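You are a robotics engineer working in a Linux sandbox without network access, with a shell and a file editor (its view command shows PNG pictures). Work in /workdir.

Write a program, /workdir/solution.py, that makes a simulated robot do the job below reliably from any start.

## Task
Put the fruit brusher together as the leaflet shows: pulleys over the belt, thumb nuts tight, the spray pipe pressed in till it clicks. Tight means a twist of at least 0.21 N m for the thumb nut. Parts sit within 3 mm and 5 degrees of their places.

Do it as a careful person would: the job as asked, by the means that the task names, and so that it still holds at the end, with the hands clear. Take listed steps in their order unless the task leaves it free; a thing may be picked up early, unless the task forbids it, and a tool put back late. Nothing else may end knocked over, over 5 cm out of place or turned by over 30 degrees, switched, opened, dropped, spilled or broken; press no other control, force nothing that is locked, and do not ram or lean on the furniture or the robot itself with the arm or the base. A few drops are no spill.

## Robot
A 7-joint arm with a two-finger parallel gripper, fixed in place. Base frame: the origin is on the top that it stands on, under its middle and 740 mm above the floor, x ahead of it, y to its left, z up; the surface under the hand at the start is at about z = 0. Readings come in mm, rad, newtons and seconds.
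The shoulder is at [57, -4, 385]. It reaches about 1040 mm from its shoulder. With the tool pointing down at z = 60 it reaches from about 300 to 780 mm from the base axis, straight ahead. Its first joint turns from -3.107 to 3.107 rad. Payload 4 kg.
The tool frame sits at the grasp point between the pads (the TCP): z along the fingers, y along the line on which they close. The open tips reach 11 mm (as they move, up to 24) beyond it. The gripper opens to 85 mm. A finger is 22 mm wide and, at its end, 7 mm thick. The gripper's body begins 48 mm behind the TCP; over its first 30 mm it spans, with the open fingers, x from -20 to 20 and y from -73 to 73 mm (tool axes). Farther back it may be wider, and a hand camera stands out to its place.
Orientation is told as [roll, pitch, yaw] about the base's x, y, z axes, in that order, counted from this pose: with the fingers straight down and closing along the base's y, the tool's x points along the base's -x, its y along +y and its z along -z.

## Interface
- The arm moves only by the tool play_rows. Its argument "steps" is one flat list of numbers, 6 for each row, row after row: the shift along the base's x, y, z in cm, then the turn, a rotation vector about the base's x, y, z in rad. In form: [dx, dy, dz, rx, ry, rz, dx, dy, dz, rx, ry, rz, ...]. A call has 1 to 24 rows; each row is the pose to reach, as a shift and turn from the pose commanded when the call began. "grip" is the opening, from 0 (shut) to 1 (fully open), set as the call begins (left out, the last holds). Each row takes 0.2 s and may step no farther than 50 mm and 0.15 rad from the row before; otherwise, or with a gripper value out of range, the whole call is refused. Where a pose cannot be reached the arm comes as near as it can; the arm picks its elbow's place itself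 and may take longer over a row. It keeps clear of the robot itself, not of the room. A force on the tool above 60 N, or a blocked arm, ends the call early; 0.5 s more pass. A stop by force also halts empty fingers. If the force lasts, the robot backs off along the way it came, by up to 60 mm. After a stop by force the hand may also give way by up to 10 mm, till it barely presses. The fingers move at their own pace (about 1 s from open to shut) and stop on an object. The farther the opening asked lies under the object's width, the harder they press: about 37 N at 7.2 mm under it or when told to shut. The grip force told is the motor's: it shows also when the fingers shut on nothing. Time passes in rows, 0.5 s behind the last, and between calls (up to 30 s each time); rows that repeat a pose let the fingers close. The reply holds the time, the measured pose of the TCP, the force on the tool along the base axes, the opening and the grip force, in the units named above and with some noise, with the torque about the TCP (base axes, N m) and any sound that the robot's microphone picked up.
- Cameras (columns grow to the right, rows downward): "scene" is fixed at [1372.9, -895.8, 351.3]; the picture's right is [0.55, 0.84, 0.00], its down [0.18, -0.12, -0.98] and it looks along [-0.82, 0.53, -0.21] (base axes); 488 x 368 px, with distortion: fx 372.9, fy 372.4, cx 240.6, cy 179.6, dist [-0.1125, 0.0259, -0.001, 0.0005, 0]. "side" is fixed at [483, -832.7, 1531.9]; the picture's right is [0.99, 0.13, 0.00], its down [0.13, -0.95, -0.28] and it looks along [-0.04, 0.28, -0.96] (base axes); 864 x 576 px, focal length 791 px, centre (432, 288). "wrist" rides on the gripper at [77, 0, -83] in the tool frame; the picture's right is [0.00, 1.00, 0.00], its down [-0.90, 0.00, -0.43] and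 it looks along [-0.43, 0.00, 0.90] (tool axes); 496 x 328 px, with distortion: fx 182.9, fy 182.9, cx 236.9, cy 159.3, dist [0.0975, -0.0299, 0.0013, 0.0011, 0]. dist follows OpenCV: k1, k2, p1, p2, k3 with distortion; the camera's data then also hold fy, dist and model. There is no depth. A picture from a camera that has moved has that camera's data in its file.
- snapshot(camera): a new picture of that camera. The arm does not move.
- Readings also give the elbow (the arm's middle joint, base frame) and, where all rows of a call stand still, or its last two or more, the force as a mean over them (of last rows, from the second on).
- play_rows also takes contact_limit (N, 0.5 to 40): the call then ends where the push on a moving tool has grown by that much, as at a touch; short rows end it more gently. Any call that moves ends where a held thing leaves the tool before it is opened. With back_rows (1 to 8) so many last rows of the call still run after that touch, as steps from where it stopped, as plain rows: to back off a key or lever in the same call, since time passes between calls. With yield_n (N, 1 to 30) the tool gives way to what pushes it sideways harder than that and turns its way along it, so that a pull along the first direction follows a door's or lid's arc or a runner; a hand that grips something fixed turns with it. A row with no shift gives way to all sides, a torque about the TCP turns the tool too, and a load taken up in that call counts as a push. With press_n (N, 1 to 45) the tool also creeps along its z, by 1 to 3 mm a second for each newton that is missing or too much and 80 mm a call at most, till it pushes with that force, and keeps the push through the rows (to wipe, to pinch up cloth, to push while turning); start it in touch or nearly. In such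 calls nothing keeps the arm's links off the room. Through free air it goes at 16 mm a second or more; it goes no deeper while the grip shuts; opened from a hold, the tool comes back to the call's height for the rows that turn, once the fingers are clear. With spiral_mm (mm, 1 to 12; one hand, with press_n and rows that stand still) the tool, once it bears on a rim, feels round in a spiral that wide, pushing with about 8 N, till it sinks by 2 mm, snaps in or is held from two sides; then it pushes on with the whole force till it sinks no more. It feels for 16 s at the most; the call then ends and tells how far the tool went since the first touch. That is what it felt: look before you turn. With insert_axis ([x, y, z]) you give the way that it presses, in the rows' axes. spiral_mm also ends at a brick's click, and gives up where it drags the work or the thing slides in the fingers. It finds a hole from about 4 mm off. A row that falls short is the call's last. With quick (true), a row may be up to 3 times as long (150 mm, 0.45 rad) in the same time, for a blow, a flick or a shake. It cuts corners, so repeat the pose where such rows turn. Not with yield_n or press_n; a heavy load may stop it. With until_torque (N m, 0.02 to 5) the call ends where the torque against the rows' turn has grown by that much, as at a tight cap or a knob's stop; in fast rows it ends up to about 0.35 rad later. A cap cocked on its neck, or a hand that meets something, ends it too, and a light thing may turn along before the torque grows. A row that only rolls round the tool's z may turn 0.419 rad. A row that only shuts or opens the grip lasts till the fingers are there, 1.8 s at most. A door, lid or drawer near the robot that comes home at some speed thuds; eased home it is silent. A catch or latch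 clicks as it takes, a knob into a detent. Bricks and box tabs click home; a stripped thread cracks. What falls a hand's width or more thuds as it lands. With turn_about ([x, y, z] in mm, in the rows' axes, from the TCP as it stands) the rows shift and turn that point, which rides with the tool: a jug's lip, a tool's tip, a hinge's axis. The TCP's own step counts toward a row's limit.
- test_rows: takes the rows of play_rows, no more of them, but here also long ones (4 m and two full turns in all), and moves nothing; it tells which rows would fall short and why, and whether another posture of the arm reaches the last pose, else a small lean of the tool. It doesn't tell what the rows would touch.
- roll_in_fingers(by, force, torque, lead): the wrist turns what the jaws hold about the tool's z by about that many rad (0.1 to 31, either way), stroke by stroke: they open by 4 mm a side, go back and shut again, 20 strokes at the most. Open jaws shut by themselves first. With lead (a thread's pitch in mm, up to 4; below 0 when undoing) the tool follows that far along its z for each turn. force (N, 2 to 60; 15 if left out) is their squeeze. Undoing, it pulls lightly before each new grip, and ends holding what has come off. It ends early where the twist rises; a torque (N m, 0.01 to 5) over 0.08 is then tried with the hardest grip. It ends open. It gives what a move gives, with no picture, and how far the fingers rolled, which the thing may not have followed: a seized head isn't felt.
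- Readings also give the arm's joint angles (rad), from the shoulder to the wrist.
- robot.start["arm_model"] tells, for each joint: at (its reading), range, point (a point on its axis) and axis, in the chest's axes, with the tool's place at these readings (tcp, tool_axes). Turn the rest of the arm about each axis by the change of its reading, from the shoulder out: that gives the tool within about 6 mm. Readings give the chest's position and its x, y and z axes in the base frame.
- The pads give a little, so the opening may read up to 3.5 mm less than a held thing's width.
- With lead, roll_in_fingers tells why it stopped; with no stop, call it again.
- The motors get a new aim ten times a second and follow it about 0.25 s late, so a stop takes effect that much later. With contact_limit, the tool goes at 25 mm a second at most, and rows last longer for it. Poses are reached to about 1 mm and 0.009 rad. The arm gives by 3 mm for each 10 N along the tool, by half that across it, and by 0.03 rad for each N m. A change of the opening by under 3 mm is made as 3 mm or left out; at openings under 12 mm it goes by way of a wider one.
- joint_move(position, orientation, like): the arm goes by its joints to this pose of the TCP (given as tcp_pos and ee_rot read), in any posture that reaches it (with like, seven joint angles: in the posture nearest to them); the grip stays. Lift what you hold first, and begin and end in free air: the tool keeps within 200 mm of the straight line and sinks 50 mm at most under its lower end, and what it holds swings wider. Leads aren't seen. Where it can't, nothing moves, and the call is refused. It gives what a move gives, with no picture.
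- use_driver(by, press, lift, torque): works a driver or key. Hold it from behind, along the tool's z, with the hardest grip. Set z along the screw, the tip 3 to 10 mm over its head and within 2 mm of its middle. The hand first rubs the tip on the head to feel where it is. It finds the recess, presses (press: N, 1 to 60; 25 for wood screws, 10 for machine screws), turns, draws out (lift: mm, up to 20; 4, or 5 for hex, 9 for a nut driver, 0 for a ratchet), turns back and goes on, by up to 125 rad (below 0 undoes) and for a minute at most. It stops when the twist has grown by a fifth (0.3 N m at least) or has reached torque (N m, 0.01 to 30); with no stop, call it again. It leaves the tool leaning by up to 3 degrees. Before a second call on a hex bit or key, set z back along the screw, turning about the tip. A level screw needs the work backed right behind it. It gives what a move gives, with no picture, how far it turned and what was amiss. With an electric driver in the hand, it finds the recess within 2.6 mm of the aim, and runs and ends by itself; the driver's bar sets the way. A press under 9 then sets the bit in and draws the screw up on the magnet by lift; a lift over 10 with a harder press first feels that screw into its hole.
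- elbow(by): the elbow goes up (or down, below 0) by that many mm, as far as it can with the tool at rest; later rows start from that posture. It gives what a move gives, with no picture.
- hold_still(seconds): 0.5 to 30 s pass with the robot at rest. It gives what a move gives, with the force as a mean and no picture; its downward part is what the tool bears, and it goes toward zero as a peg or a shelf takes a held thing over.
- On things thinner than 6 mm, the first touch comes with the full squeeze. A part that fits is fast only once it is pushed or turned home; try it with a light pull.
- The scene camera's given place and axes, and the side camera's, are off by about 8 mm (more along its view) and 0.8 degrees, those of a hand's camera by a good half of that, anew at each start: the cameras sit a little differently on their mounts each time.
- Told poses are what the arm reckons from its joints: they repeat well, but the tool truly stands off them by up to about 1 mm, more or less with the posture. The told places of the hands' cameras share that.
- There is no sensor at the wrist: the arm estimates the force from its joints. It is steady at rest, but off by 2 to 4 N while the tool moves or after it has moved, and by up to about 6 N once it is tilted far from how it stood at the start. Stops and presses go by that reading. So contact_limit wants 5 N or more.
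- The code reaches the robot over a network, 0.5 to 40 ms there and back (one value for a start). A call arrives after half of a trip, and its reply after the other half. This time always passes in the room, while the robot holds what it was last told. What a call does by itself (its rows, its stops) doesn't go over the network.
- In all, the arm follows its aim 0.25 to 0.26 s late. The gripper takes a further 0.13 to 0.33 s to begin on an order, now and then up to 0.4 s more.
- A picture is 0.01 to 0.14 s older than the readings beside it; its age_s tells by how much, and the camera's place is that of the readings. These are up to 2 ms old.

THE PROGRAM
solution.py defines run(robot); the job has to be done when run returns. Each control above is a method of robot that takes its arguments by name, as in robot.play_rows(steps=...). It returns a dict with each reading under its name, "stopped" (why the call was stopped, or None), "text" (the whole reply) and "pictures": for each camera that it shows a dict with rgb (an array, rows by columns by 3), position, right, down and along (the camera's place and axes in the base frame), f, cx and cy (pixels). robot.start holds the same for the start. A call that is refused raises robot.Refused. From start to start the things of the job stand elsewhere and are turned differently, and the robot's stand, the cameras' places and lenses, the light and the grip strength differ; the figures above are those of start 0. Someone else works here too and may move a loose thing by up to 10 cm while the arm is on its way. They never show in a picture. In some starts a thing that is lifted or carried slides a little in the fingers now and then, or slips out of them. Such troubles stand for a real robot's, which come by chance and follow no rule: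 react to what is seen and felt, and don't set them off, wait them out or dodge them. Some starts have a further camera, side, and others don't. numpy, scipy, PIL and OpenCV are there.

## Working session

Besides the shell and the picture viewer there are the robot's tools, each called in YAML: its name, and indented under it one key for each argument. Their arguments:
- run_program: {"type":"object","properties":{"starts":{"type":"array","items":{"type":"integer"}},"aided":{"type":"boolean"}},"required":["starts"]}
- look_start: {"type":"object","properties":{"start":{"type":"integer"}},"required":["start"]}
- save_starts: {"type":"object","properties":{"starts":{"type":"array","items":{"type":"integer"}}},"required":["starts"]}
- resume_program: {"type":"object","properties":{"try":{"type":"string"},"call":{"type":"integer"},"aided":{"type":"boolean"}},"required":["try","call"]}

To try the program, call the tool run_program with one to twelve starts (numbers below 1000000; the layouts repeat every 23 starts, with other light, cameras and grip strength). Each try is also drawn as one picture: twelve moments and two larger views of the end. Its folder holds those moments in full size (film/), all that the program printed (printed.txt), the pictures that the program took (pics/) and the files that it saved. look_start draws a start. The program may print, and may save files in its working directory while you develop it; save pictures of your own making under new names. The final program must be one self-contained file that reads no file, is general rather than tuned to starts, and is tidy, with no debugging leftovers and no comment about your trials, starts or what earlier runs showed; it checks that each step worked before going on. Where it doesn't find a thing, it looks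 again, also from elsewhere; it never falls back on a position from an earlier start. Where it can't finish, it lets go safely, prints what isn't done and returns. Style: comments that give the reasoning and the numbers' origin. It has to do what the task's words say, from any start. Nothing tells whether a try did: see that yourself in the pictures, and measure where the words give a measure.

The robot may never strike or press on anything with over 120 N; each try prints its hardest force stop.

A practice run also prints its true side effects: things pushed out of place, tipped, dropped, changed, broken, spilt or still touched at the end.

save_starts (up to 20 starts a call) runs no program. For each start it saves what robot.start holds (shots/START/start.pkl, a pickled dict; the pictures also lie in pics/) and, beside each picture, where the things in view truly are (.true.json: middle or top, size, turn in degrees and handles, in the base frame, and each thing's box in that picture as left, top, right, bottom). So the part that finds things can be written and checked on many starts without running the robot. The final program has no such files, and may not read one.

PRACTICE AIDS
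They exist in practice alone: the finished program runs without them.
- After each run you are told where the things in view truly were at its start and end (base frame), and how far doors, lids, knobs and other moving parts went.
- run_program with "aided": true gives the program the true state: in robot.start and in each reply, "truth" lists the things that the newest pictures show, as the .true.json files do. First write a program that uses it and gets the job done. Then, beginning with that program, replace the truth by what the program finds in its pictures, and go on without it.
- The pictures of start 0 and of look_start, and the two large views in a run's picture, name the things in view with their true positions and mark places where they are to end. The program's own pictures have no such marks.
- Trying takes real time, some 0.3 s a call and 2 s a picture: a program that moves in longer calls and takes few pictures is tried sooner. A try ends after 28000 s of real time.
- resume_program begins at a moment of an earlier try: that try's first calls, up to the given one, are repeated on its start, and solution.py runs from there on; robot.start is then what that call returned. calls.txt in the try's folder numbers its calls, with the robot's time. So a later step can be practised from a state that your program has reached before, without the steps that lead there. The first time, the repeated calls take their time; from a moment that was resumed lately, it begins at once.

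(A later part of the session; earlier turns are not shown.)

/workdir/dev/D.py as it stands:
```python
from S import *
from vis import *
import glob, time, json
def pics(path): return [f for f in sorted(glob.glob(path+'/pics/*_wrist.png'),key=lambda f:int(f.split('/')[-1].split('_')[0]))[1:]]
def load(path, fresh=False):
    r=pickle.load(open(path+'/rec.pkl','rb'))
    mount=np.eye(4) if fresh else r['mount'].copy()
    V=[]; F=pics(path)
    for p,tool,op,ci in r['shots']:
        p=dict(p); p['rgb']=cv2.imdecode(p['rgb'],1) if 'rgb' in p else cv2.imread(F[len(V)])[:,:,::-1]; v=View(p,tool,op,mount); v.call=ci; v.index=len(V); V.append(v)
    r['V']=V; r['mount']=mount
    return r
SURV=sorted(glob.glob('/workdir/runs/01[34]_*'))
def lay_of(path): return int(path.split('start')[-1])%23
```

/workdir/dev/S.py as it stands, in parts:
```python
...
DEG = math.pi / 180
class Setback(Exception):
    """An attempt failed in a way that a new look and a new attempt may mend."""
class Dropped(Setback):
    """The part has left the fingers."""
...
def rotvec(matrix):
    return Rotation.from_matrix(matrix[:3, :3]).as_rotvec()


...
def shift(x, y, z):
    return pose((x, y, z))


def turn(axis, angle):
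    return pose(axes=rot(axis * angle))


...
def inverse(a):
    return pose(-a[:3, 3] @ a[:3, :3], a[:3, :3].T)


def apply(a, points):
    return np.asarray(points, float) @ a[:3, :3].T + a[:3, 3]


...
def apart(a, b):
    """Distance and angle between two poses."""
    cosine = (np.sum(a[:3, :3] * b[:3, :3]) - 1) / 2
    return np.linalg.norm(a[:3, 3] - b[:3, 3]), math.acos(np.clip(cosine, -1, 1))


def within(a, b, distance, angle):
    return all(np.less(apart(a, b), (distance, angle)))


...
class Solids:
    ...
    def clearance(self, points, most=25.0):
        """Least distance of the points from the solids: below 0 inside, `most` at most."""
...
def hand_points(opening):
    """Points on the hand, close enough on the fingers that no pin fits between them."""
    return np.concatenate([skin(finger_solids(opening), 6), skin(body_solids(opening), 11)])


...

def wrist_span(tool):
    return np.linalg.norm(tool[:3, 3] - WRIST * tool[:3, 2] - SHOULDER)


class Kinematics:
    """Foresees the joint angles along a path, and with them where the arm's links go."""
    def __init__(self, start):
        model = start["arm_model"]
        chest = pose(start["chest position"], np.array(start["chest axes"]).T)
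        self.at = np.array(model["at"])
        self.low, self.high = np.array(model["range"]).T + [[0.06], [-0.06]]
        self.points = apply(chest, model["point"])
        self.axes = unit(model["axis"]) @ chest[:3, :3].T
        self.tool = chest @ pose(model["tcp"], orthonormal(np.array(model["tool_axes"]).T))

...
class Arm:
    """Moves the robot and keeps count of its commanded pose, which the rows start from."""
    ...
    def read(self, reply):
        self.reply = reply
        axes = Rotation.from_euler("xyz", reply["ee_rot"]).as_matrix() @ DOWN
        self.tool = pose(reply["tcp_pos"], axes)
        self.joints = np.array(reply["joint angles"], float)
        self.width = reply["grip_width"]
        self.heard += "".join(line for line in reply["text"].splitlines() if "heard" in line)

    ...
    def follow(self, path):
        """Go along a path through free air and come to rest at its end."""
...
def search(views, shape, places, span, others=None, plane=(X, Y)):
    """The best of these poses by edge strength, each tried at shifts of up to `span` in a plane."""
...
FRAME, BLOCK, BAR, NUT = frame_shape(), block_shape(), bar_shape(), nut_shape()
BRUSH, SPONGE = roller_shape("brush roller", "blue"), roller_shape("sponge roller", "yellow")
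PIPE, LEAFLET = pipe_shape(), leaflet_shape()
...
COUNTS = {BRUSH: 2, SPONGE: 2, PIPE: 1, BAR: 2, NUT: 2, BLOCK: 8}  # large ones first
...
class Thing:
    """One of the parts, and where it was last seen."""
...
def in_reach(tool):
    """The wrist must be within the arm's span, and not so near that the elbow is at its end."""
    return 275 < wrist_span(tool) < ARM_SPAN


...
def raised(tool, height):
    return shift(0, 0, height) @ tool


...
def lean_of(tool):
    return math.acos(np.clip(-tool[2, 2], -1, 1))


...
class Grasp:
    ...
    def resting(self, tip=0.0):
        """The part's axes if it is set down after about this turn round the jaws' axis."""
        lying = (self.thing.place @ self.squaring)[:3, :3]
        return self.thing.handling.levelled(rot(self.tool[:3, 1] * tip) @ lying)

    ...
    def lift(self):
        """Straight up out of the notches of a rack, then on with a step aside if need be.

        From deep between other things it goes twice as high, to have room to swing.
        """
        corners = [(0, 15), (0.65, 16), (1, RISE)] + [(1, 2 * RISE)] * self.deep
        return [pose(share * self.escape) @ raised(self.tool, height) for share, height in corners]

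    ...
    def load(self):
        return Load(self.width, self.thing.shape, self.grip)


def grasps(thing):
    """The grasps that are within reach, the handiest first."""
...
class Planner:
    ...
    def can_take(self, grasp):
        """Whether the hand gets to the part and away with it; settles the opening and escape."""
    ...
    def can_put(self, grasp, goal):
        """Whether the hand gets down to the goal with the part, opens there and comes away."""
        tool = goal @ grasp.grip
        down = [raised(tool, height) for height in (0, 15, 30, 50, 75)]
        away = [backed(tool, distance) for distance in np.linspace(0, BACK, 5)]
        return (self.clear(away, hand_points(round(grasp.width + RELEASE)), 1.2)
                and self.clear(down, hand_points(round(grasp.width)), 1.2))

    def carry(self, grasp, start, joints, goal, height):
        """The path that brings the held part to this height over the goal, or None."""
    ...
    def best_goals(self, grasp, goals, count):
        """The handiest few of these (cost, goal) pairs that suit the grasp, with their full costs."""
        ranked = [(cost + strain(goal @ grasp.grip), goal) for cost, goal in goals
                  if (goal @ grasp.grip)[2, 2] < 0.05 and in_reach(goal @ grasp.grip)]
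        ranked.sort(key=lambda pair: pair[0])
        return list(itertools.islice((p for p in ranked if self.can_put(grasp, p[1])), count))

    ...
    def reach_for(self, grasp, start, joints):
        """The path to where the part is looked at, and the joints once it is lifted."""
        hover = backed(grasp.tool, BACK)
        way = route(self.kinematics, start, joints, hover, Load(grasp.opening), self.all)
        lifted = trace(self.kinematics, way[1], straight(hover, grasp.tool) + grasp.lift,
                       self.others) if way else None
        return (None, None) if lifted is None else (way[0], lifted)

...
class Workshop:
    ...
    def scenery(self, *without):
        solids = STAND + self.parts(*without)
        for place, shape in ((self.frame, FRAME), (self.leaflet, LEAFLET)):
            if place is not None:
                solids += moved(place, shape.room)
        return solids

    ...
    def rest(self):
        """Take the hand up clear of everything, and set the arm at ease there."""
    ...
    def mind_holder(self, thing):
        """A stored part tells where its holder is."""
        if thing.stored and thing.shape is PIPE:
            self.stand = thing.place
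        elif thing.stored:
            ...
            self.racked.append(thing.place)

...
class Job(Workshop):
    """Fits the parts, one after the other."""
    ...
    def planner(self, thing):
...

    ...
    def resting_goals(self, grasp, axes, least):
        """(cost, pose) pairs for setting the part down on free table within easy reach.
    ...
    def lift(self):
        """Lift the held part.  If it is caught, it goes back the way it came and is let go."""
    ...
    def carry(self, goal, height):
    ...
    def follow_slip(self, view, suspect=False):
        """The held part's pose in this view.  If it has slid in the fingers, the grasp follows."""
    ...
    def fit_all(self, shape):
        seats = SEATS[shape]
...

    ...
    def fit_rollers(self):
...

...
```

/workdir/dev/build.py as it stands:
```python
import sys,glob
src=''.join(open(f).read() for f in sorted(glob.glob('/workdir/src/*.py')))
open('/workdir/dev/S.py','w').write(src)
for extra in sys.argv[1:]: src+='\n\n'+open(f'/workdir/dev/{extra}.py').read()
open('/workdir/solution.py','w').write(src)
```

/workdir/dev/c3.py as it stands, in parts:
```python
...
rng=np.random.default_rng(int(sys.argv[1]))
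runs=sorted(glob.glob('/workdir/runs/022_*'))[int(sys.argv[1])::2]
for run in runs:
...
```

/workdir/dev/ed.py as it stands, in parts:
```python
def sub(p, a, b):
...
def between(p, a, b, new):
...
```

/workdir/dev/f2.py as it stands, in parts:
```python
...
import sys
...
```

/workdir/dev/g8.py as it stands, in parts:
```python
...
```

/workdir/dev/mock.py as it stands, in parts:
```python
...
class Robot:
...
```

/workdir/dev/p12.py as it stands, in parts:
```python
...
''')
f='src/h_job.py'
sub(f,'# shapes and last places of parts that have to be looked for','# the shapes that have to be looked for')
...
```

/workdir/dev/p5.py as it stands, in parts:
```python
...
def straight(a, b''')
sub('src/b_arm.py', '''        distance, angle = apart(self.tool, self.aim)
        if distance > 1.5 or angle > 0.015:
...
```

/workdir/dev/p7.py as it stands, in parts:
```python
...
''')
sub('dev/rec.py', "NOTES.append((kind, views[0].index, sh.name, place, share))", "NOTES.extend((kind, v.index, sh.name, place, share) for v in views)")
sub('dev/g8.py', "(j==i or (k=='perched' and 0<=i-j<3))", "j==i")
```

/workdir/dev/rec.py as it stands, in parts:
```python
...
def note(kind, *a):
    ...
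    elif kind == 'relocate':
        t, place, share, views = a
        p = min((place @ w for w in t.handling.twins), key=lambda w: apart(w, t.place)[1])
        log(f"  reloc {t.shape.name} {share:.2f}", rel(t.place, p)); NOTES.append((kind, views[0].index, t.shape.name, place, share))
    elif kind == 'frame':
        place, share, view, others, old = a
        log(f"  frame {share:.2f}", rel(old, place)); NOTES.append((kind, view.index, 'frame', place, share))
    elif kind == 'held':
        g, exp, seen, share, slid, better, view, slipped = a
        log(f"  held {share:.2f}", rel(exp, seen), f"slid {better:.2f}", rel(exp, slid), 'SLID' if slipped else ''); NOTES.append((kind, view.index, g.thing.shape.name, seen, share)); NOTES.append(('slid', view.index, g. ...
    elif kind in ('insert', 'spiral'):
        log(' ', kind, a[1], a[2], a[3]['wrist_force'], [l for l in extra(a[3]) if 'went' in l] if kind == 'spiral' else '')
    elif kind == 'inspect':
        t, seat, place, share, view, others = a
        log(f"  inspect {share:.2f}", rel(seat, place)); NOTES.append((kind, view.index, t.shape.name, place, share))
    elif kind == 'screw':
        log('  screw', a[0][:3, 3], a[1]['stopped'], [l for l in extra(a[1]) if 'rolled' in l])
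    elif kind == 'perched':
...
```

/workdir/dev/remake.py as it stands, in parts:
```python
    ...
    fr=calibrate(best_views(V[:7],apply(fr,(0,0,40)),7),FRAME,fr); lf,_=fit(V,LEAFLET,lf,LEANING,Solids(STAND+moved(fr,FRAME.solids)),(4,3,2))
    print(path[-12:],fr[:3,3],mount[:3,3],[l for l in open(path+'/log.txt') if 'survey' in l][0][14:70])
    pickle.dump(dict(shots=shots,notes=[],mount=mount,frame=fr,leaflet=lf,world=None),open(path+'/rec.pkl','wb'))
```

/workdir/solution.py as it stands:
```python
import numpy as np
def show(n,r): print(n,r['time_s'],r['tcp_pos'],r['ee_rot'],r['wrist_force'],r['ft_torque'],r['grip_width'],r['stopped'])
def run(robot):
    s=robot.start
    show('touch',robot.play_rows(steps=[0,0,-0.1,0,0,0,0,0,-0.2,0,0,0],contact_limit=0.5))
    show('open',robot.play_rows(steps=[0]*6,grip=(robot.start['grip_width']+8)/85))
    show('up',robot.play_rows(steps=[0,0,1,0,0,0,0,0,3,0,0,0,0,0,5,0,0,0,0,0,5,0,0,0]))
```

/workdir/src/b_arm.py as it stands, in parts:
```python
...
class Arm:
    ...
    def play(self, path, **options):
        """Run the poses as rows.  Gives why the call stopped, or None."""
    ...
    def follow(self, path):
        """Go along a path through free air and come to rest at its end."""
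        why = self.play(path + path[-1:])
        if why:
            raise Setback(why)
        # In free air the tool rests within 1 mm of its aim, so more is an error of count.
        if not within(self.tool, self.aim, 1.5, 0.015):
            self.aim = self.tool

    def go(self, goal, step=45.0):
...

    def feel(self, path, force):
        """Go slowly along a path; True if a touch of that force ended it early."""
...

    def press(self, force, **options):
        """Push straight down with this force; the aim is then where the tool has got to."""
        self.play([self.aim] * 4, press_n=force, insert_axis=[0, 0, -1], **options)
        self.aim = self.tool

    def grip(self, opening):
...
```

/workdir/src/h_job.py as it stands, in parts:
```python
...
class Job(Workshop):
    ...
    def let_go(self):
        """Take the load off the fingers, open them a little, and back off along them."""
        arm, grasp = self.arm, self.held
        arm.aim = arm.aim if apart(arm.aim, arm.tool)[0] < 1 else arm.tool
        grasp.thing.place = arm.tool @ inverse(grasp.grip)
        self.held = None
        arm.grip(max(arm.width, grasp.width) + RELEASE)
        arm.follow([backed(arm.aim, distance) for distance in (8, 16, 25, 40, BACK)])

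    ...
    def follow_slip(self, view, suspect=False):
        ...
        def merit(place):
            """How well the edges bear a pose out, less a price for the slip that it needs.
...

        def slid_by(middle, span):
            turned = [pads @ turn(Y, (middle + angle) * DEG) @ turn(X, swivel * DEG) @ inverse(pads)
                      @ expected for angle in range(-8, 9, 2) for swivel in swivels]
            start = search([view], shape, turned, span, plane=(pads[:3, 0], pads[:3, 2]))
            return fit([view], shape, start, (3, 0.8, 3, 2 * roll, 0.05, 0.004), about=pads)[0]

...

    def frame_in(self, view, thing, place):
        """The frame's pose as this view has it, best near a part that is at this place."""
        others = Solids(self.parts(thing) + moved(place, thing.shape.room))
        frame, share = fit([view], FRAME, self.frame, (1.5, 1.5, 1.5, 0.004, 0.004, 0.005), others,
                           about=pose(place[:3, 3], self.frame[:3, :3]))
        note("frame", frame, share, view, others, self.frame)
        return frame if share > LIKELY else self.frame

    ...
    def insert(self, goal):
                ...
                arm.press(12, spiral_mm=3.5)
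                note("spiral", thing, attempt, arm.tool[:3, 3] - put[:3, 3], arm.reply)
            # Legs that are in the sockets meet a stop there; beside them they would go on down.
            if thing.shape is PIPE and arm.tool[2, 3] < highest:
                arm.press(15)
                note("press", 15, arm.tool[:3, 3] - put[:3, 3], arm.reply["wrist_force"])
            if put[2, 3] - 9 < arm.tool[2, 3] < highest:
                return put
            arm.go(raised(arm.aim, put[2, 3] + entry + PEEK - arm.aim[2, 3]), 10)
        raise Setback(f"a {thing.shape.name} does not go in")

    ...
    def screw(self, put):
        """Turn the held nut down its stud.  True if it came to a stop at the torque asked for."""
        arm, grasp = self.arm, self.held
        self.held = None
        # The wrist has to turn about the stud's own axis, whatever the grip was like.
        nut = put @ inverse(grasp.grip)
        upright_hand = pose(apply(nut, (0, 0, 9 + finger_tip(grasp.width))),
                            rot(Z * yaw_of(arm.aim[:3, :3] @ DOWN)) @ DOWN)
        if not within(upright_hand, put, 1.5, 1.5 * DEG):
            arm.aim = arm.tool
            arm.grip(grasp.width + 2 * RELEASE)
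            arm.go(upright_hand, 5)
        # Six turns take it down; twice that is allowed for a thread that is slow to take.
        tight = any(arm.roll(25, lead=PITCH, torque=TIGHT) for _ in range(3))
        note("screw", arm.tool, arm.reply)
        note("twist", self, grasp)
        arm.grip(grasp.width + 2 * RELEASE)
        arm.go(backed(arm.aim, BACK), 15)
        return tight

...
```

```bash
cd /workdir/dev; cat > p15.py <<'E'
from ed import *
sub('src/b_arm.py','''        # In free air the tool rests within 1 mm of its aim, so more is an error of count.
        if not within(self.tool, self.aim, 1.5, 0.015):
            self.aim = self.tool
''','''        # In free air the tool rests within 1 mm of its aim.  A little more is an error of count.
        if not within(self.tool, self.aim, 8, 0.04):
            self.relax()
            raise Setback("something holds the hand back")
        if not within(self.tool, self.aim, 1.5, 0.015):
            self.aim = self.tool
''')
sub('src/b_arm.py','''        """Push straight down with this force; the aim is then where the tool has got to."""
        self.play([self.aim] * 4, press_n=force, insert_axis=[0, 0, -1], **options)
        self.aim = self.tool
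''','''        """Push straight down with this force for a moment."""
        self.play([self.aim] * 4, press_n=force, insert_axis=[0, 0, -1], **options)
        self.relax()

    def relax(self):
        """Take the load off the tool: a stop at the lightest touch puts the aim where it is."""
        self.feel([raised(self.aim, -depth) for depth in (1, 2)], 0.5)
        self.aim = self.tool
''')
sub('src/h_job.py','''        """Take the load off the fingers, open them a little, and back off along them."""
        arm, grasp = self.arm, self.held
        arm.aim = arm.aim if apart(arm.aim, arm.tool)[0] < 1 else arm.tool
''','''        """Open the fingers a little, and back off along them."""
        arm, grasp = self.arm, self.held
''')
sub('src/h_job.py','''            arm.aim = arm.tool
            arm.grip(grasp.width + 2 * RELEASE)
''','''            arm.grip(grasp.width + 2 * RELEASE)
''')
sub('src/h_job.py','''            arm.go(raised(arm.aim, put[2, 3] + entry + PEEK - arm.aim[2, 3]), 10)
''','''            # The search may have tilted the part, so it is set straight on the way up.
            arm.go(raised(put, entry + PEEK), 5)
''')
between('src/h_job.py','        def slid_by(middle, span):','    def frame_in(','''        def turned(angle, swivel):
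            return pads @ turn(Y, angle * DEG) @ turn(X, swivel * DEG) @ inverse(pads) @ expected

        def in_place(swivel):
            sigma = (0.8, 0.8, 0.6, roll, 0.01, 0.004)
            return fit([view], shape, turned(0, swivel), sigma, about=pads)[0]

        def slid_by(middle, span):
            starts = itertools.product(range(middle - 8, middle + 9, 2), swivels)
            start = search([view], shape, list(itertools.starmap(turned, starts)), span,
                           plane=(pads[:3, 0], pads[:3, 2]))
            return fit([view], shape, start, (3, 0.8, 3, 2 * roll, 0.05, 0.004), about=pads)[0]

        # A brush's rings can pass for its end, so the case for a slip has to be a clearer one.
        margin = 0.02 if suspect else 0.15 if shape is BRUSH else 0.07
        # A swivel takes the least force, so it comes first where a slide would look the same.
        seen, swivelled = in_place(0), max(map(in_place, swivels), key=merit)
        slid = max(itertools.starmap(slid_by, ((0, 4), (0, 9), (-16, 9), (16, 9))), key=merit)
        for other in (swivelled, slid):
            note("held", grasp, expected, seen, merit(seen), other, merit(other), view, merit(other) > merit(seen) + margin, other is slid)
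            if merit(other) > merit(seen) + margin:
                seen, grasp.grip = other, inverse(other) @ view.tool
        return seen

''')
sub('dev/rec.py','''        g, exp, seen, share, slid, better, view, slipped = a
''','''        g, exp, seen, share, slid, better, view, slipped, last = a
        if not last and g.thing.shape is not PIPE: return
''')
E
python p15.py; cat ed.py; grep -n "def raised" -B3 -A8 ../src/*.py; sed -n '/def follow_slip/,/def frame_in/p' ../src/h_job.py
```

```text
def sub(p, a, b):
    p='/workdir/'+p; s=open(p).read(); assert s.count(a)==1, (p,s.count(a),a); open(p,'w').write(s.replace(a,b))
def between(p, a, b, new):
    p='/workdir/'+p; s=open(p).read(); i=s.index(a); j=len(s) if b is None else s.index(b,i); open(p,'w').write(s[:i]+new+s[j:])
../src/f_planning.py-79-RISE = 45.0   # a part is lifted by this much before it is carried off
../src/f_planning.py-80-
../src/f_planning.py-81-
../src/f_planning.py:82:def raised(tool, height):
../src/f_planning.py-83-    return shift(0, 0, height) @ tool
../src/f_planning.py-84-
../src/f_planning.py-85-
../src/f_planning.py-86-def backed(tool, distance):
../src/f_planning.py-87-    return tool @ shift(0, 0, -distance)
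../src/f_planning.py-88-
../src/f_planning.py-89-
../src/f_planning.py-90-def lean_of(tool):
    def follow_slip(self, view, suspect=False):
        """The held part's pose in this view.  If it has slid in the fingers, the grasp follows."""
        grasp = self.held
        shape, expected = grasp.thing.shape, view.tool @ inverse(grasp.grip)
        pads = view.tool @ shift(0, 0, finger_tip(grasp.width) - 8)
        # Flat pads fix a part but for a slide along them and a turn about the jaws' axis.
        # The pipe can also swivel about its crossbar.
        roll, swivels = 0.003, [0]
        if shape is PIPE:
            roll, swivels = 0.02, np.arange(-9, 10, 1.5)
            pads[:3, 0], pads[:3, 2] = expected[:3, 1], np.cross(expected[:3, 1], pads[:3, 1])
            pads[:3, :3] = orthonormal(pads[:3, :3])
        count = max(len(view.edges(shape, expected)[0]), 25)

        def merit(place):
            """How well the edges bear a pose out, less a price for the slip that it needs.

            A pose that hides most of the part behind the fingers must not win by its few edges.
            """
            match = Match(view, shape, place, None, 1.5)
            distance, angle = apart(place @ inverse(expected) @ pads, pads)
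            price = 0.1 * ((distance / 12) ** 2 + (angle / (20 * DEG)) ** 2)
            return match.merit / max(match.count, count) - price

        def turned(angle, swivel):
            return pads @ turn(Y, angle * DEG) @ turn(X, swivel * DEG) @ inverse(pads) @ expected

        def in_place(swivel):
            sigma = (0.8, 0.8, 0.6, roll, 0.01, 0.004)
            return fit([view], shape, turned(0, swivel), sigma, about=pads)[0]

        def slid_by(middle, span):
            starts = itertools.product(range(middle - 8, middle + 9, 2), swivels)
            start = search([view], shape, list(itertools.starmap(turned, starts)), span,
                           plane=(pads[:3, 0], pads[:3, 2]))
            return fit([view], shape, start, (3, 0.8, 3, 2 * roll, 0.05, 0.004), about=pads)[0]

        # A brush's rings can pass for its end, so the case for a slip has to be a clearer one.
        margin = 0.02 if suspect else 0.15 if shape is BRUSH else 0.07
        # A swivel takes the least force, so it comes first where a slide would look the same.
        seen, swivelled = in_place(0), max(map(in_place, swivels), key=merit)
        slid = max(itertools.starmap(slid_by, ((0, 4), (0, 9), (-16, 9), (16, 9))), key=merit)
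        for other in (swivelled, slid):
            note("held", grasp, expected, seen, merit(seen), other, merit(other), view, merit(other) > merit(seen) + margin, other is slid)
            if merit(other) > merit(seen) + margin:
                seen, grasp.grip = other, inverse(other) @ view.tool
        return seen

    def frame_in(self, view, thing, place):
```

```bash
cd /workdir/dev; python - <<'E'
from ed import *
sub('src/f_planning.py','''def raised(tool, height):
    return shift(0, 0, height) @ tool


def backed(tool, distance):
    return tool @ shift(0, 0, -distance)


''','')
sub('src/b_arm.py','''def wrist_span(tool):''','''def raised(tool, height):
    return shift(0, 0, height) @ tool


def backed(tool, distance):
    return tool @ shift(0, 0, -distance)


def wrist_span(tool):''')
E
python build.py; cat h1.py; cat > h2.py <<'E'
from D import *
import S
np.set_printoptions(precision=1,suppress=True,linewidth=200)
r=load('../runs/022_start478'); v=r['V'][73]
tool=[c for c in r['calls'] if c['c']==310][0]['tool']
place=[p for k,j,n,p,sh in r['notes'] if j==72 and k=='relocate'][0]
class G: pass
def rel(a,b): d=inverse(a)@b; return np.r_[d[:3,3],rotvec(d)/DEG]
S.note=lambda k,g,exp,seen,m,o,mo,view,sl,last: print(round(m,2),rel(exp,seen),round(mo,2),rel(exp,o),sl)
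for sus in (0,1):
    g=G(); g.thing=Thing(PIPE,place); g.width=12; g.grip=inverse(place)@tool
    j=G(); j.held=g
    Job.follow_slip(j,v,sus); Job.follow_slip(j,r['V'][74],sus)
E
python h2.py
```

```text
from D import *
import S, sys
SH={s.name:s for s in COUNTS}
KEY={BLOCK:[(-12,0,0),(12,0,0)],BRUSH:[(0,-85,0),(0,85,0)],SPONGE:[(0,-85,0),(0,85,0)],BAR:[(-58,0,0),(58,0,0),(0,0,0)],NUT:[(0,0,0)],PIPE:[(0,-85,-96),(0,85,-96)]}
class G: pass
S.note=lambda *a:None
rng=np.random.default_rng(1); name=sys.argv[1]; N=int(sys.argv[2]); reps=int(sys.argv[3]); E=[]; t=time.time()
for run,i,n,true,pic,tool,op,mount in [o for o in pickle.load(open('held.pkl','rb')) if o[2].startswith(name)][:N]:
    pic=dict(pic); pic['rgb']=cv2.imdecode(pic['rgb'],1); v=View(pic,tool,op,mount); sh=SH[n]; w=HANDLING[sh].jaws[0][1]
    pads=tool@shift(0,0,finger_tip(w)-8); es=[]
    for k in range(reps):
        d=shift(rng.uniform(-4,4),0,rng.uniform(-5,1))@turn(Y,rng.uniform(-8,8)*DEG) if k else np.eye(4)
        exp=pads@d@inverse(pads)@true
        j=Job.__new__(Job); g=G(); g.thing=Thing(sh,exp); g.grip=inverse(exp)@tool; g.width=w; j.held=g
        got=j.follow_slip(v); e=apply(got,KEY[sh])-apply(true,KEY[sh]); es.append((np.linalg.norm(e[:,:2],axis=1).max(),np.abs(e[:,2]).max()))
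    es=np.array(es); E.append(es); gz=(inverse(true)@tool)[:3,2]
    if len(sys.argv)>4: print(run,i,gz.round(2),(inverse(true)@tool)[:3,3].round(),es[:,0].round(1),es[:,1].round(1))
E=np.array(E); f=E[:,1:].reshape(-1,2)
print(name,len(E),'no slide: xy>1',int((E[:,0,0]>1).sum()),'| slide: xy>1.5 %.2f xy>3 %.2f z>3 %.2f'%((f[:,0]>1.5).mean(),(f[:,0]>3).mean(),(f[:,1]>3).mean()),'%.1fs'%((time.time()-t)/len(E)/reps))
0.61 [-0.3  0.3 -0.8 -0.2 -0.2 -0.1] 0.75 [-0.3  0.8 -0.6 -0.1 -3.8  0.2] True
0.75 [-0.3  0.8 -0.6 -0.1 -3.8  0.2] 0.72 [-5.6  0.8 -1.  -0.4 -2.5  5.2] False
0.77 [-0.2 -0.1 -0.2  0.1 -0.2  0.1] 0.78 [-0.4 -0.2 -0.1  0.1 -0.4 -0.1] False
0.77 [-0.2 -0.1 -0.2  0.1 -0.2  0.1] 0.77 [-1.2 -0.1 -0.1  0.1 -0.1  0.8] False
0.61 [-0.3  0.3 -0.8 -0.2 -0.2 -0.1] 0.75 [-0.3  0.8 -0.6 -0.1 -3.8  0.2] True
0.75 [-0.3  0.8 -0.6 -0.1 -3.8  0.2] 0.72 [-5.6  0.8 -1.  -0.4 -2.5  5.2] False
0.77 [-0.2 -0.1 -0.2  0.1 -0.2  0.1] 0.78 [-0.4 -0.2 -0.1  0.1 -0.4 -0.1] False
0.77 [-0.2 -0.1 -0.2  0.1 -0.2  0.1] 0.77 [-1.2 -0.1 -0.1  0.1 -0.1  0.8] False
```

```bash
cd /workdir/dev; (python h1.py spray 16 4 &) ; cat > mkres.py <<'E'
# mkres.py run shape-prefix nth drop-fraction : solution.py that goes on from the nth PLAN of that shape
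import sys, pickle, base64, glob, re, subprocess
run=glob.glob('/workdir/runs/'+sys.argv[1].replace('_','_start'))[0]; frac=float(sys.argv[4])
r=pickle.load(open(run+'/rec.pkl','rb'))
plans=[(int(re.search(r' c(\d+) ',l).group(1)),l) for l in open(run+'/log.txt') if ' PLAN ' in l]
call=[c for c,l in plans if 'PLAN '+sys.argv[2] in l][int(sys.argv[3])]
done=[l for c,l in plans if c<call and 'table' not in l]
import numpy as np
state=dict(start={k:r['start'][k] for k in ('arm_model','chest position','chest axes')},mount=r['mount'].tolist(),frame=r['frame'].tolist(),leaflet=r['leaflet'].tolist(),table=r['table'].tolist(),
  world=[(n,p.tolist()) for n,p in r['world']],end=[(n,p.tolist()) for n,p,f in r['things'] if f],frac=frac,stage=sys.argv[2])
subprocess.run(['python','build.py','rec','r_job'])
open('/workdir/solution.py','a').write('\nSTATE='+repr(state)+'\n'+open('r_resume.py').read())
print(run.split('/')[-1],call)
E
cat > r_resume.py <<'E'
_kin = Kinematics.__init__
Kinematics.__init__ = lambda self, start: _kin(self, STATE['start'])
def _assemble(self):
    SH = {s.name: s for s in COUNTS}
    self.mount[:] = STATE['mount']; self.frame = np.array(STATE['frame']); self.leaflet = np.array(STATE['leaflet']); self.table = np.array(STATE['table'], np.float32)
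    order = ['bearing', 'roller', 'clamp', 'thumb', 'spray']; rank = lambda n: [k for k, o in enumerate(order) if o in n][0]
    stage = rank(STATE['stage']); self.order = [BRUSH, BRUSH, SPONGE, SPONGE]
    for n, p in STATE['world']:
        t = Thing(SH[n], np.array(p)); self.mind_holder(t)
        if rank(n) >= stage: self.things.append(t)
    for n, p in STATE['end']:
        if rank(n) < stage:
            t = Thing(SH[n], np.array(p)); t.fitted = True; self.things.append(t)
    self.world = []
    if stage == 0: self.fit_all(BLOCK)
    if stage <= 1: self.fit_rollers()
    for k, shape in enumerate((BAR, NUT, PIPE)):
        if stage == k + 2: self.fit_all(shape)
Job.assemble = _assemble
_carry = Job.carry
def _carry2(self, goal, height):
    g = self.held
    if STATE['frac'] >= 0:
        path = self.planner(g.thing).carry(g, self.arm.aim, self.arm.joints, goal, height)
        k = int(STATE['frac'] * (len(path) - 1)); STATE['frac'] = -1
        self.arm.follow(path[:k + 1])
        log('FORCED DROP', rel(self.frame, self.arm.tool @ inverse(g.grip)))
        self.arm.grip(min(85, g.width + 30)); self.arm.play([self.arm.aim] * 3); self.arm.grip(0)
        raise Dropped('forced')
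    return _carry(self, goal, height)
Job.carry = _carry2
E
python mkres.py 022_478 spray 0 -1; sleep 45
```

```text
022_start478 288
```

resume_program:
  try: "022_start478"
  call: 288

```text
start 478: the program ran to its end; ended at 1164 s after 116 calls; force stops 0; side effects: none; picture: runs/027_start478/film.png
truly, at the start (base frame, mm): bearing block middle [756.0, -280.0, 15.0], turned 142.0 degrees; bearing block middle [936.0, -399.0, 15.0], turned -11.0 degrees; bearing block middle [613.0, -73.0, 15.0], turned 156.0 degrees; bearing block middle [563.0, -68.0, 15.0], turned 38.0 degrees; bearing block middle [664.0, -146.0, 15.0], turned 3.0 degrees; bearing block middle [756.0, -330.0, 15.0], turned -57.0 degrees; bearing block middle [742.0, -222.0, 15.0], turned -41.0 degrees; bearing block middle [459.0, -79.0, 15.0], turned 91.0 degrees; brush roller middle [154.0, -253.0, 33.0], turned 4.0 degrees; brush roller middle [-2.0, -263.0, 33.0], turned 4.0 degrees; sponge roller middle [232.0, -248.0, 33.0], turned 4.0 degrees; sponge roller middle [76.0, -258.0, 33.0], turned 4.0 degrees; clamp bar middle [406.0, -453.0, 8.0], turned 4.0 degrees; clamp bar middle [633.0, -358.0, 8.0], turned 71.0 degrees; thumb nut middle [492.0, -395.0, 12.0], turned 140.0 degrees; thumb nut middle [135.0, -453.0, 12.0], turned 68.0 degrees
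truly, at the end (base frame, mm): bearing block middle [489.0, -320.0, 60.0], turned -180.0 degrees; bearing block middle [373.0, -320.0, 60.0], turned 0.0 degrees; bearing block middle [431.0, -149.0, 60.0], turned 180.0 degrees; bearing block middle [489.0, -150.0, 60.0], turned 0.0 degrees; bearing block middle [373.0, -149.0, 60.0], turned 0.0 degrees; bearing block middle [431.0, -319.0, 60.0], turned 0.0 degrees; bearing block middle [547.0, -320.0, 60.0], turned 1.0 degrees; bearing block middle [547.0, -150.0, 60.0], turned -179.0 degrees; brush roller middle [373.0, -225.0, 65.0], turned 0.0 degrees; brush roller middle [431.0, -225.0, 65.0], turned 0.0 degrees; sponge roller middle [547.0, -225.0, 65.0], turned 0.0 degrees; sponge roller middle [489.0, -225.0, 65.0], turned 0.0 degrees; clamp bar middle [460.0, -150.0, 83.0], turned 0.0 degrees; clamp bar middle [460.0, -320.0, 83.0], turned 180.0 degrees; thumb nut middle [460.0, -150.0, 102.0], turned 175.0 degrees; thumb nut middle [460.0, -320.0, 102.0], turned 75.0 degrees
Stopped: no spray pipe can be found and reached
Not fitted: spray pipe (1 of 1)
```

```bash
cd /workdir; cat $(ls -d runs/* | tail -1)/log.txt | cut -c1-250; cd dev; python h1.py spray 16 4
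```

```text
0s c0 v-1 PLAN spray pipe at [ 844.1 -166.4  100.8] up 1 r785 lean 25>25 w12/29  to [-134.     0.   153.5] q3 0.8
889s c4 v0   reloc spray pipe 0.85 [ 0.2 -0.1 -1.  -0.   0.  -0.2]
896s c9 v0    DROP [ 677.9 -232.6  252.7] 0.0 {} stopped in row 11: the held thing left the tool; the commanded pose is now the measured one
896s c9 v0 SETBACK stopped in row 11: the held thing left the tool; the commanded pose is now the measured one
911s c16 v3   reloc spray pipe 0.44 [12.8 15.5 -0.   0.  -0.   2. ]
915s c18 v4   perched spray pipe 0.55 [177.7 120.3   4.8  -6.7  96.7  10.2]
933s c22 v6   perched spray pipe 0.63 [178.2 119.8   5.   -7.8  97.2   8.7]
942s c24 v6 SETBACK no spray pipe can be found and reached
958s c31 v9   perched spray pipe 0.62 [177.9 120.1   5.8  -6.4  92.7   9.9]
976s c35 v11   perched spray pipe 0.62 [178.2 120.1   6.2  -7.8  95.8   8.7]
985s c37 v11 SETBACK no spray pipe can be found and reached
1001s c44 v14   perched spray pipe 0.55 [178.3 121.1   5.   -6.9  94.4   9.7]
1019s c48 v16   perched spray pipe 0.66 [178.1 120.    5.2  -7.4  97.9   9. ]
1027s c50 v16 SETBACK no spray pipe can be found and reached
1043s c57 v19   perched spray pipe 0.57 [177.7 120.5   3.7  -7.5  91.2   8.8]
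1060s c61 v21   perched spray pipe 0.63 [178.1 119.9   5.9  -7.7  96.4   8.9]
1068s c63 v21 SETBACK no spray pipe can be found and reached
1085s c70 v24   perched spray pipe 0.37 [ 330.5 -184.8   98.6   -4.9   55.7   70.7]
1120s c92 v35   reloc spray pipe 0.36 [-19.4   1.9   0.    0.   -0.   -0.1]
1162s c116 v45 END Not fitted: spray pipe (1 of 1)
spray 16 no slide: xy>1 13 | slide: xy>1.5 0.60 xy>3 0.48 z>3 0.40 1.1s
```

```bash
cd /workdir/dev; ls -la held.pkl; grep -l "held.pkl" *.py; python h1.py spray 16 2 v; python g8.py 027_478:3 027_478:4 027_478:5 027_478:6
```

```text
-rw-r--r-- 1 agent agent 28469420 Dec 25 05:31 held.pkl
h0.py
h1.py
h3.py
h7.py
/017_start10 72 [ 0.43 -0.5  -0.75] [-7. 31. 12.] [1.3 1.4] [0.6 0.8]
/017_start11 73 [-0.5  -0.   -0.87] [  8. -23.  15.] [0.1 3.8] [0.1 2. ]
/017_start17 84 [-0.35 -0.   -0.94] [  6. -23.  15.] [1.3 6.2] [1.1 4.3]
s/017_start3 69 [-0.35 -0.   -0.94] [  5. -23.  16.] [1.4 2.3] [0.5 2. ]
s/017_start7 80 [-0.48  0.26 -0.84] [  8. -27.  14.] [1.2 1.5] [0.5 1.2]
s/017_start8 68 [-0.33 -0.01 -0.94] [ 6. 23. 16.] [1.  6.1] [0.4 2.7]
018_start230 82 [-0.33 -0.   -0.94] [  6. -24.  16.] [0.9 1.3] [0.8 1.8]
018_start231 74 [-0.48  0.26 -0.84] [  8. -27.  14.] [0.7 0.8] [0.4 0.7]
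018_start232 85 [-0.33 -0.   -0.94] [  5. -23.  16.] [1.3 6.3] [0.5 3.8]
018_start235 75 [-0.18  0.   -0.98] [ 3. 23. 17.] [ 2.5 10.8] [ 0.9 12.3]
018_start236 72 [-0.17  0.   -0.98] [  3. -23.  17.] [1.1 6.9] [0.7 2. ]
018_start244 90 [-0.33  0.25 -0.91] [  5. -28.  15.] [1.2 1.3] [0.7 0.8]
018_start245 82 [-0.48  0.26 -0.84] [  8. -28.  14.] [1.5 1.5] [1.  1.3]
018_start246 68 [-0.16 -0.   -0.99] [  3. -23.  17.] [2.8 4.6] [0.6 3.6]
018_start249 74 [-0.34 -0.01 -0.94] [ 5. 23. 16.] [2.1 3.5] [0.2 2.7]
018_start251 85 [-0.35 -0.   -0.94] [ 6. 23. 16.] [1.7 3.6] [0.6 2.2]
spray 16 no slide: xy>1 13 | slide: xy>1.5 0.69 xy>3 0.56 z>3 0.25 1.1s
```

View /workdir/v/a.png

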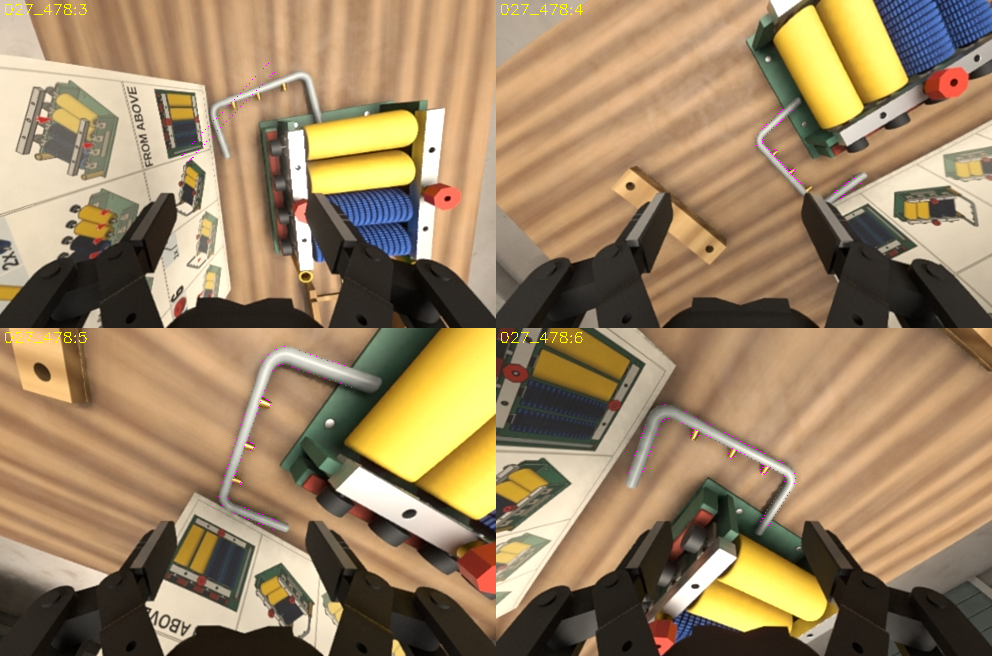

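```bash
cd /workdir/dev; cat f4.py; cat h0.py; sed -n 228,327p ../src/d_shapes.py
```

```text
# plan offline for a recorded perched case, with the pose that the run found
from f2 import *
from mock import Robot
for a in sys.argv[1:]:
    run,k=a.split(':'); r,P,j=world(run,int(k)); shape=SH[P['name']]
    p=[n[3] for n in r['notes'] if n[0]=='perched' and n[1]==P['views'][0]][-1]
    j.things=[t for t in j.things if not (t.shape is shape and not t.fitted and t.place[2,3]>36 and t.place[2,3]<99)]
    thing=Thing(shape,p,True); j.things.append(thing)
    if '321' in run:
        for t,k in zip([t for t in j.things if t.shape is BRUSH],(0,1)): t.place=j.frame@AXLES[k]; t.fitted=True
    j.robot=Robot(r['start']); j.arm=Arm(j.robot); j.misses=[]; j.arm.go(raised(j.arm.aim,60)); j.rest()
    pl=j.planner(thing); G=grasps(thing); T=[g for g in G if pl.can_take(g)]
    c=[(round(pl.others.clearance(apply(g.tool,hand_points(round(g.width)))),1)) for g in G]
    print(a,len(G),'closed clear',sum(x>=2 for x in c),'takeable',len(T),sorted({round(lean_of(g.tool)/DEG) for g in T}),'part room',pl.scenery.clearance(apply(p,shape.points)))
    out=[]
    for g in T[:0]:
        path,lifted=pl.reach_for(g,j.arm.aim,j.arm.joints)
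        goals=j.resting_goals(g,g.resting(),50); best=pl.best_goals(g,goals,3)
        out.append(f"{lean_of(g.tool)/DEG:.0f}:{int(bool(path))}{len(best)}{sum(bool(pl.carry(g,g.lift[-1],lifted,goal,PEEK)) for _,goal in best if path)}")
    print(*out)
    for g in (j.choose([(shape,s) for s in SEATS[shape][-1:]]),): print(g and (lean_of(g[0].tool)/DEG,lean_of(g[2]@g[0].grip)/DEG,g[3] is None))
# collect held views whose insertion went straight in
from D import *
out=[]
for p in sorted(glob.glob('/workdir/runs/01[789]_*')+glob.glob('/workdir/runs/02*')):
    r=load(p); L=open(p+'/log.txt').read().splitlines(); held=[(k,l) for k,l in enumerate(L) if '  held' in l]
    H=[n for n in r['notes'] if n[0]=='held']; Sl=[n for n in r['notes'] if n[0]=='slid']
    for (k,l),h,s in zip(held,H,Sl):
        if 'SLID' in l or h[4]<0.5 or len(L)<k+3 or 'insert 0' not in L[k+2]: continue
        z=float(L[k+2].split('[')[1].split(']')[0].split()[2])
        if z>4.1: continue
        pic,tool,op,_=r['shots'][h[1]]
        out.append((p[-12:],h[1],h[2],h[3],pic,tool,op,r['mount']))
pickle.dump(out,open('held.pkl','wb')); import collections; print(collections.Counter(o[2] for o in out))
class Handling:
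    """How a part is gripped and put in.

    jaws: axes of the part along which the fingers may close, with its width there.  A round
        part has no such axis: the fingers close across its length.
    other_jaws: the same for grips that will not do to put it in.
    sink: the fingers aim this far under its top (at a round part's axis), and reach on by one
        of `bites`.
    length, offsets: the part's long axis, and how far along it that point may lie.
    rolls, pitches, skews (degrees): the hand may lean toward a finger (on round parts), lean
        along the jaws, and stand askew.
    twins: turns of the part that make no difference.
    ups: axes of the part that may point up when it lies on the table.
    entry: the way from the first possible touch down to the seat.
    drop: the height over the seat at which it is let go.
    steepest: the most that the hand should lean when it puts the part in.
    eye: how far off the part's middle the camera should be, along x and y, to see it well.
    holder: what the part is stored in, in the part's frame.
    """

    def __init__(self, jaws, sink, bites, twins, entry, other_jaws=(), ups=(), length=Y,
                 offsets=(0,), rolls=(0,), pitches=(0, 13, 26, 39, 50, 58, 64, 70), skews=(0,),
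                 drop=0.0, steepest=180, eye=(0, 0), holder=()):
        self.jaws, self.other_jaws, self.ups = jaws, list(other_jaws), ups
        self.sink, self.bites, self.length, self.offsets = sink, bites, length, offsets
        self.rolls, self.pitches, self.skews = (
            sorted({sign * angle * DEG for angle in angles for sign in (1, -1)})
            for angles in (rolls, pitches, skews))
        self.twins, self.entry, self.drop = twins, entry, drop
        self.steepest, self.eye, self.holder = steepest * DEG, np.array(eye), list(holder)

    def levelled(self, axes):
        """The nearest way for a part with these axes to lie on the table."""
        if not self.ups:
            length = axes @ self.length
            return arc(length, unit(length * [1, 1, 0])) @ axes
        return arc(axes @ max(self.ups, key=lambda up: (axes @ up)[2]), Z) @ axes


def turns(axis, count):
    return [turn(axis, k * 2 * math.pi / count) for k in range(count)]


FLATS = [twin[:3, 0] for twin in turns(Z, 8)]
ROLLING = Handling([(None, 52)], 26, (8, 4), turns(Y, 72), 14, offsets=(0, 25, -25),
                   rolls=range(0, 61, 10), pitches=(0, 15, 30), holder=RACK)
HANDLING = {
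    BLOCK: Handling([(Y, 19)], 9, (9, 4, -1), turns(Z, 2), 30, other_jaws=[(X, 28), (Z, 30)],
                    ups=(Z, -Z, X, -X, Y, -Y), skews=(0, 12, 24, 36), steepest=27),
    BRUSH: ROLLING,
    SPONGE: ROLLING,
    # The rollers' ends leave room only for a shallow grip, so the bar falls the last 3 mm.
    BAR: Handling([(Y, 20)], 4, (4, 2), turns(Z, 2), 30.3, other_jaws=[(Z, 16)], ups=(Z, -Z, Y, -Y),
                  length=X, offsets=(0, 30, -30, 60, -60), skews=(0, 12), drop=3, steepest=14),
    # The nut slides over the stud's tip and meets the thread 7 mm above the bar.
    NUT: Handling([(flat, 29.7) for flat in FLATS[:4]], 7, (7, 3), turns(Z, 8), 14.3,
                  other_jaws=[(Z, 23)], ups=[Z, -Z] + FLATS, skews=(0, 12), drop=7, steepest=1),
    # The fingers go between two nozzles.  From straight above, the crossbar would hide the legs.
    PIPE: Handling([(None, 12)], 6, (7.5, 3.5), turns(Z, 2), PIPE_LEG - 74, ups=(X, -X),
                   offsets=(23, -23), rolls=range(0, 61, 10), pitches=(0, 15, 30, 45),
                   eye=(35, 120), holder=PIPE_STAND),
}
COUNTS = {BRUSH: 2, SPONGE: 2, PIPE: 1, BAR: 2, NUT: 2, BLOCK: 8}  # large ones first
AXLES = [shift(x, 0, NOTCH_FLOOR + 20) for x in NOTCHES]  # with the pulleys over the belt
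SEATS = {
    BLOCK: [shift(x, y, NOTCH_FLOOR) for y in (WALL_Y, -WALL_Y) for x in NOTCHES],
    BRUSH: AXLES,
    SPONGE: AXLES,
    BAR: [shift(0, y, WALL_TOP) for y in (WALL_Y, -WALL_Y)],
    NUT: [shift(0, y, WALL_TOP + 16) for y in (WALL_Y, -WALL_Y)],
    PIPE: [shift(SOCKET_X, 0, SOCKET_TOP + 74)],
}


class Thing:
    """One of the parts, and where it was last seen."""

    def __init__(self, shape, place, perched=False):
        self.shape, self.place, self.handling = shape, place, HANDLING[shape]
        self.fitted = False
        self.perched = perched  # whether it has fallen onto other things
        self.moves = 0  # how often it has been set down on the table

    @property
    def middle(self):
        return apply(self.place, self.shape.middle)

    @property
    def stored(self):
        """Whether it lies as it does in its holder."""
        return (bool(self.handling.holder) and not self.perched
                and abs(self.place[2, 3] - self.shape.rests[0][2, 3]) < 3)

    def twin(self, place):
        """Of the poses that look like this one, the one nearest to the part's own."""
        return min((place @ twin for twin in self.handling.twins),
                   key=lambda twin: apart(twin, self.place)[1])

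    def is_at(self, place, distance, angle):
        return within(self.twin(place), self.place, distance, angle)
```

```bash
cd /workdir/dev; cat f2.py | head -30; cat > f5.py <<'E'
from f2 import *
from mock import Robot
import collections
np.set_printoptions(precision=1,suppress=True,linewidth=200)
run,k=sys.argv[1].split(':'); r,P,j=world(run,int(k)); shape=SH[P['name']]
r['start'].update({k:v for k,v in pickle.load(open(glob.glob('../runs/022_start'+run[4:]+'/rec.pkl')[0],'rb'))['start'].items()})
p=[n[3] for n in r['notes'] if n[0]=='perched' and n[1]==P['views'][0]][-1]
j.things=[t for t in j.things if t.shape is not shape]
thing=Thing(shape,p,True); j.things.append(thing)
j.robot=Robot(r['start']); j.arm=Arm(j.robot); j.misses=[]; j.arm.go(raised(j.arm.aim,60)); j.rest()
pl=j.planner(thing); G=grasps(thing); T=[g for g in G if pl.can_take(g)]
c=[(round(pl.others.clearance(apply(g.tool,hand_points(round(g.width)))),1)) for g in G]
print(len(G),'closed clear',sum(x>=2 for x in c),sorted(c)[::-1][:30],'takeable',len(T),sorted({round(lean_of(g.tool)/DEG) for g in T}),'part room',pl.scenery.clearance(apply(p,shape.points)))
print(apply(p,[(0,-85,0),(0,85,0),(0,-85,-96),(0,85,-96)]))
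for g,x in zip(G,c):
    if x>0: print(x,round(lean_of(g.tool)/DEG),g.tool[:3,3],g.opening,g in T)
E
python f5.py 027_478:1
```

```text
# offline add_perched on recorded cases: f2.py run:index ...
from D import *
import sys
SH={s.name:s for s in COUNTS}
def world(run,k):
    r=load(glob.glob('/workdir/runs/'+run.replace('_','_start'))[0]); P=r['perch'][k]
    j=Job.__new__(Job); j.frame,j.leaflet,j.table,j.racked,j.stand=r['frame'],r['leaflet'],r['table'],P['racked'],P['stand']; j.things=[]
    for n,p,f in P['things']: t=Thing(SH[n],p); t.fitted=f; j.things.append(t)
    return r,P,j
if __name__=='__main__':
  ims=[]
  for a in sys.argv[1:]:
    run,k=a.split(':'); r,P,j=world(run,int(k)); shape=SH[P['name']]; views=[r['V'][i] for i in P['views']]
    known = Solids(j.scenery() + j.holders + TABLE)
    alike = j.parts(*(t for t in j.things if t.shape.colour != shape.colour))+STAND + moved(j.leaflet, LEAFLET.solids) + moved(j.frame, [BELT])
    t=time.time(); C=colour_poses(views,shape,P['near'],alike); p,s=settle(views,shape,C,known); q=inverse(j.frame)@p
    print(a,shape.name,round(s,2),q[:3,3].round(1),q[:3,1].round(2),round(time.time()-t))
    ims+=[draw(v,[(shape,p)],2,crop=90) for v in views]
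  tile(ims,3,'../v/a.png')
500 closed clear 2 [np.float64(2.0), np.float64(2.0), np.float64(1.0), np.float64(1.0), np.float64(-0.2), np.float64(-0.2), np.float64(-0.7), np.float64(-0.7), np.float64(-0.7), np.float64(-1.2), np.float64(-1.2), np.float64(-1.5), np.float64(-1.5), np.float64(-1.7), np.float64(-1.7), np.float64(-1.7), np.float64(-1.7), np.float64(-2.0), np.float64(-2.0), np.float64(-2.2), np.float64(-2.2), np.float64(-2.7), np.float64(-2.9), np.float64(-2.9), np.float64(-2.9), np.float64(-2.9), np.float64(-2.9), np.float64(-2.9), np.float64(-3.0), np.float64(-3.0)] takeable 2 [0] part room 0.5292518200713294
[[ 653.5 -198.2    3.1]
 [ 623.3  -30.9    6.9]
 [ 559.8 -215.4   15.5]
 [ 529.6  -48.1   19.2]]
2.0 0 [634.3 -91.9  26.5] 30 True
1.0 0 [ 642.4 -137.2   25.5] None False
1.0 0 [ 642.4 -137.2   25.5] None False
2.0 0 [634.3 -91.9  26.5] 30 True
```

```bash
cd /workdir/dev; cat >> f5.py <<'E'
for g in T:
    path,lifted=pl.reach_for(g,j.arm.aim,j.arm.joints)
    goals=[(0,j.frame@SEATS[PIPE][0]@t) for t in thing.handling.twins]
    print('escape',g.escape,g.deep,bool(path),[(round((q@g.grip)[2,2],2),in_reach(q@g.grip),round(wrist_span(q@g.grip)),pl.can_put(g,q)) for _,q in goals], g.slant/DEG)
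    goals=j.resting_goals(g,g.resting(),50); best=pl.best_goals(g,goals,3); print(len(goals),len(best),[bool(pl.carry(g,g.lift[-1],lifted,goal,PEEK)) for _,goal in best if path])
E
python f5.py 027_478:1 | tail -4; sed -n '/^def colour_poses/,$p' ../src/e_finding.py
```

```text
escape [29.5  5.3 -0. ] True True [(np.float64(0.13), np.True_, 347, False), (np.float64(0.13), np.True_, 706, False)] 97.37515080939771
43 0 []
escape [29.5  5.3 -0. ] True True [(np.float64(0.13), np.True_, 347, True), (np.float64(0.13), np.True_, 706, False)] 97.37515080939771
43 0 []
def colour_poses(views, shape, near, alike):
    """Poses at any height and tilt that cover the part's colour in every view, the best first.

    Of many poses drawn at random round the place `near`, the best climb by ever smaller steps.
    Where the hand shows, or known solids that are `alike` in colour, a pixel says little.
    """
    random = np.random.default_rng(0)
    points = random.choice(skin(shape.painted, 4), 80) - shape.middle
    maps = [np.where(view.free, colour_map(view, shape.colour) * (1 - 0.7 * view.covered(alike)),
                     0.3) for view in views]

    def cover(middles, axes, blur):
        placed = middles[:, None] + points @ axes.transpose(0, 2, 1)
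        return sum(view.lookup(cv2.GaussianBlur(image, (0, 0), blur), view.project(placed)).mean(1)
                   for view, image in zip(views, maps))

    middles = near * [1, 1, 0] + random.uniform((-160, -160, 5), (160, 160, 125), (30000, 3))
    axes = Rotation.from_quat(random.normal(size=(30000, 4))).as_matrix()
    best = np.argsort(-cover(middles, axes, 3))[:400]
    middles, axes = middles[best], axes[best]
    for step in np.geomspace(12, 0.6, 200):
        spin = Rotation.from_rotvec(random.normal(0, step / shape.size, middles.shape)).as_matrix()
        trial = middles + random.normal(0, step / 2, middles.shape), spin @ axes
        better = cover(*trial, 0.5 + step / 4) > cover(middles, axes, 0.5 + step / 4)
        middles[better], axes[better] = trial[0][better], trial[1][better]
    return [pose(middles[i], axes[i]) @ pose(-shape.middle)
            for i in np.argsort(-cover(middles, axes, 0.5))[:80]]


def settle(views, shape, places, known):
    """The best pose near these for a part that lies on other things, and its share.

    The best fits are jolted and turned over a few times, to get them out of near misses.
    """
    random = np.random.default_rng(0)

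    def judge(place):
        sigma = [6] * 3 + [6 / shape.size] * 3
        place, share = fit(views, shape, place, sigma, known, (4, 3, 2, 1.5))
        # It must lie on something, and not in it; the plain hulls may overlap by a few mm.
        room = known.clearance(apply(place, np.r_[shape.points, [shape.middle]]))
        return place, share - 0.03 * max(room - 3, -4 - room, 0)

    def jolt(place):
        over = turn(np.eye(3)[random.integers(3)], random.choice([0, 0, 90, -90, 180]) * DEG)
        change = nudge(random.normal(0, [3] * 3 + [3 / shape.size] * 3))
        return place @ pose(shape.middle) @ change @ over @ pose(-shape.middle)

    fits = list(map(judge, places))
    for _ in range(4):
        fits = sorted(fits, key=lambda pair: -pair[1])[:5]
        fits += [judge(jolt(place)) for place, _ in fits for _ in range(8)]
    return max(fits, key=lambda pair: pair[1])


def find_seated(views, shape, seats, known):
    """The best pose for a part that has fallen into one of these seats, and its share."""
    places = [seat @ upright(0, 0, height, angle * DEG) for seat in seats for height in (0, 7)
              for angle in ((-15, 0, 15) if shape is NUT else (0,))]
    return max((fit(views, shape, place, (1, 1, 4, 0.05, 0.05, 0.1), known) for place in places),
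               key=lambda pair: pair[1], default=(None, 0))
```

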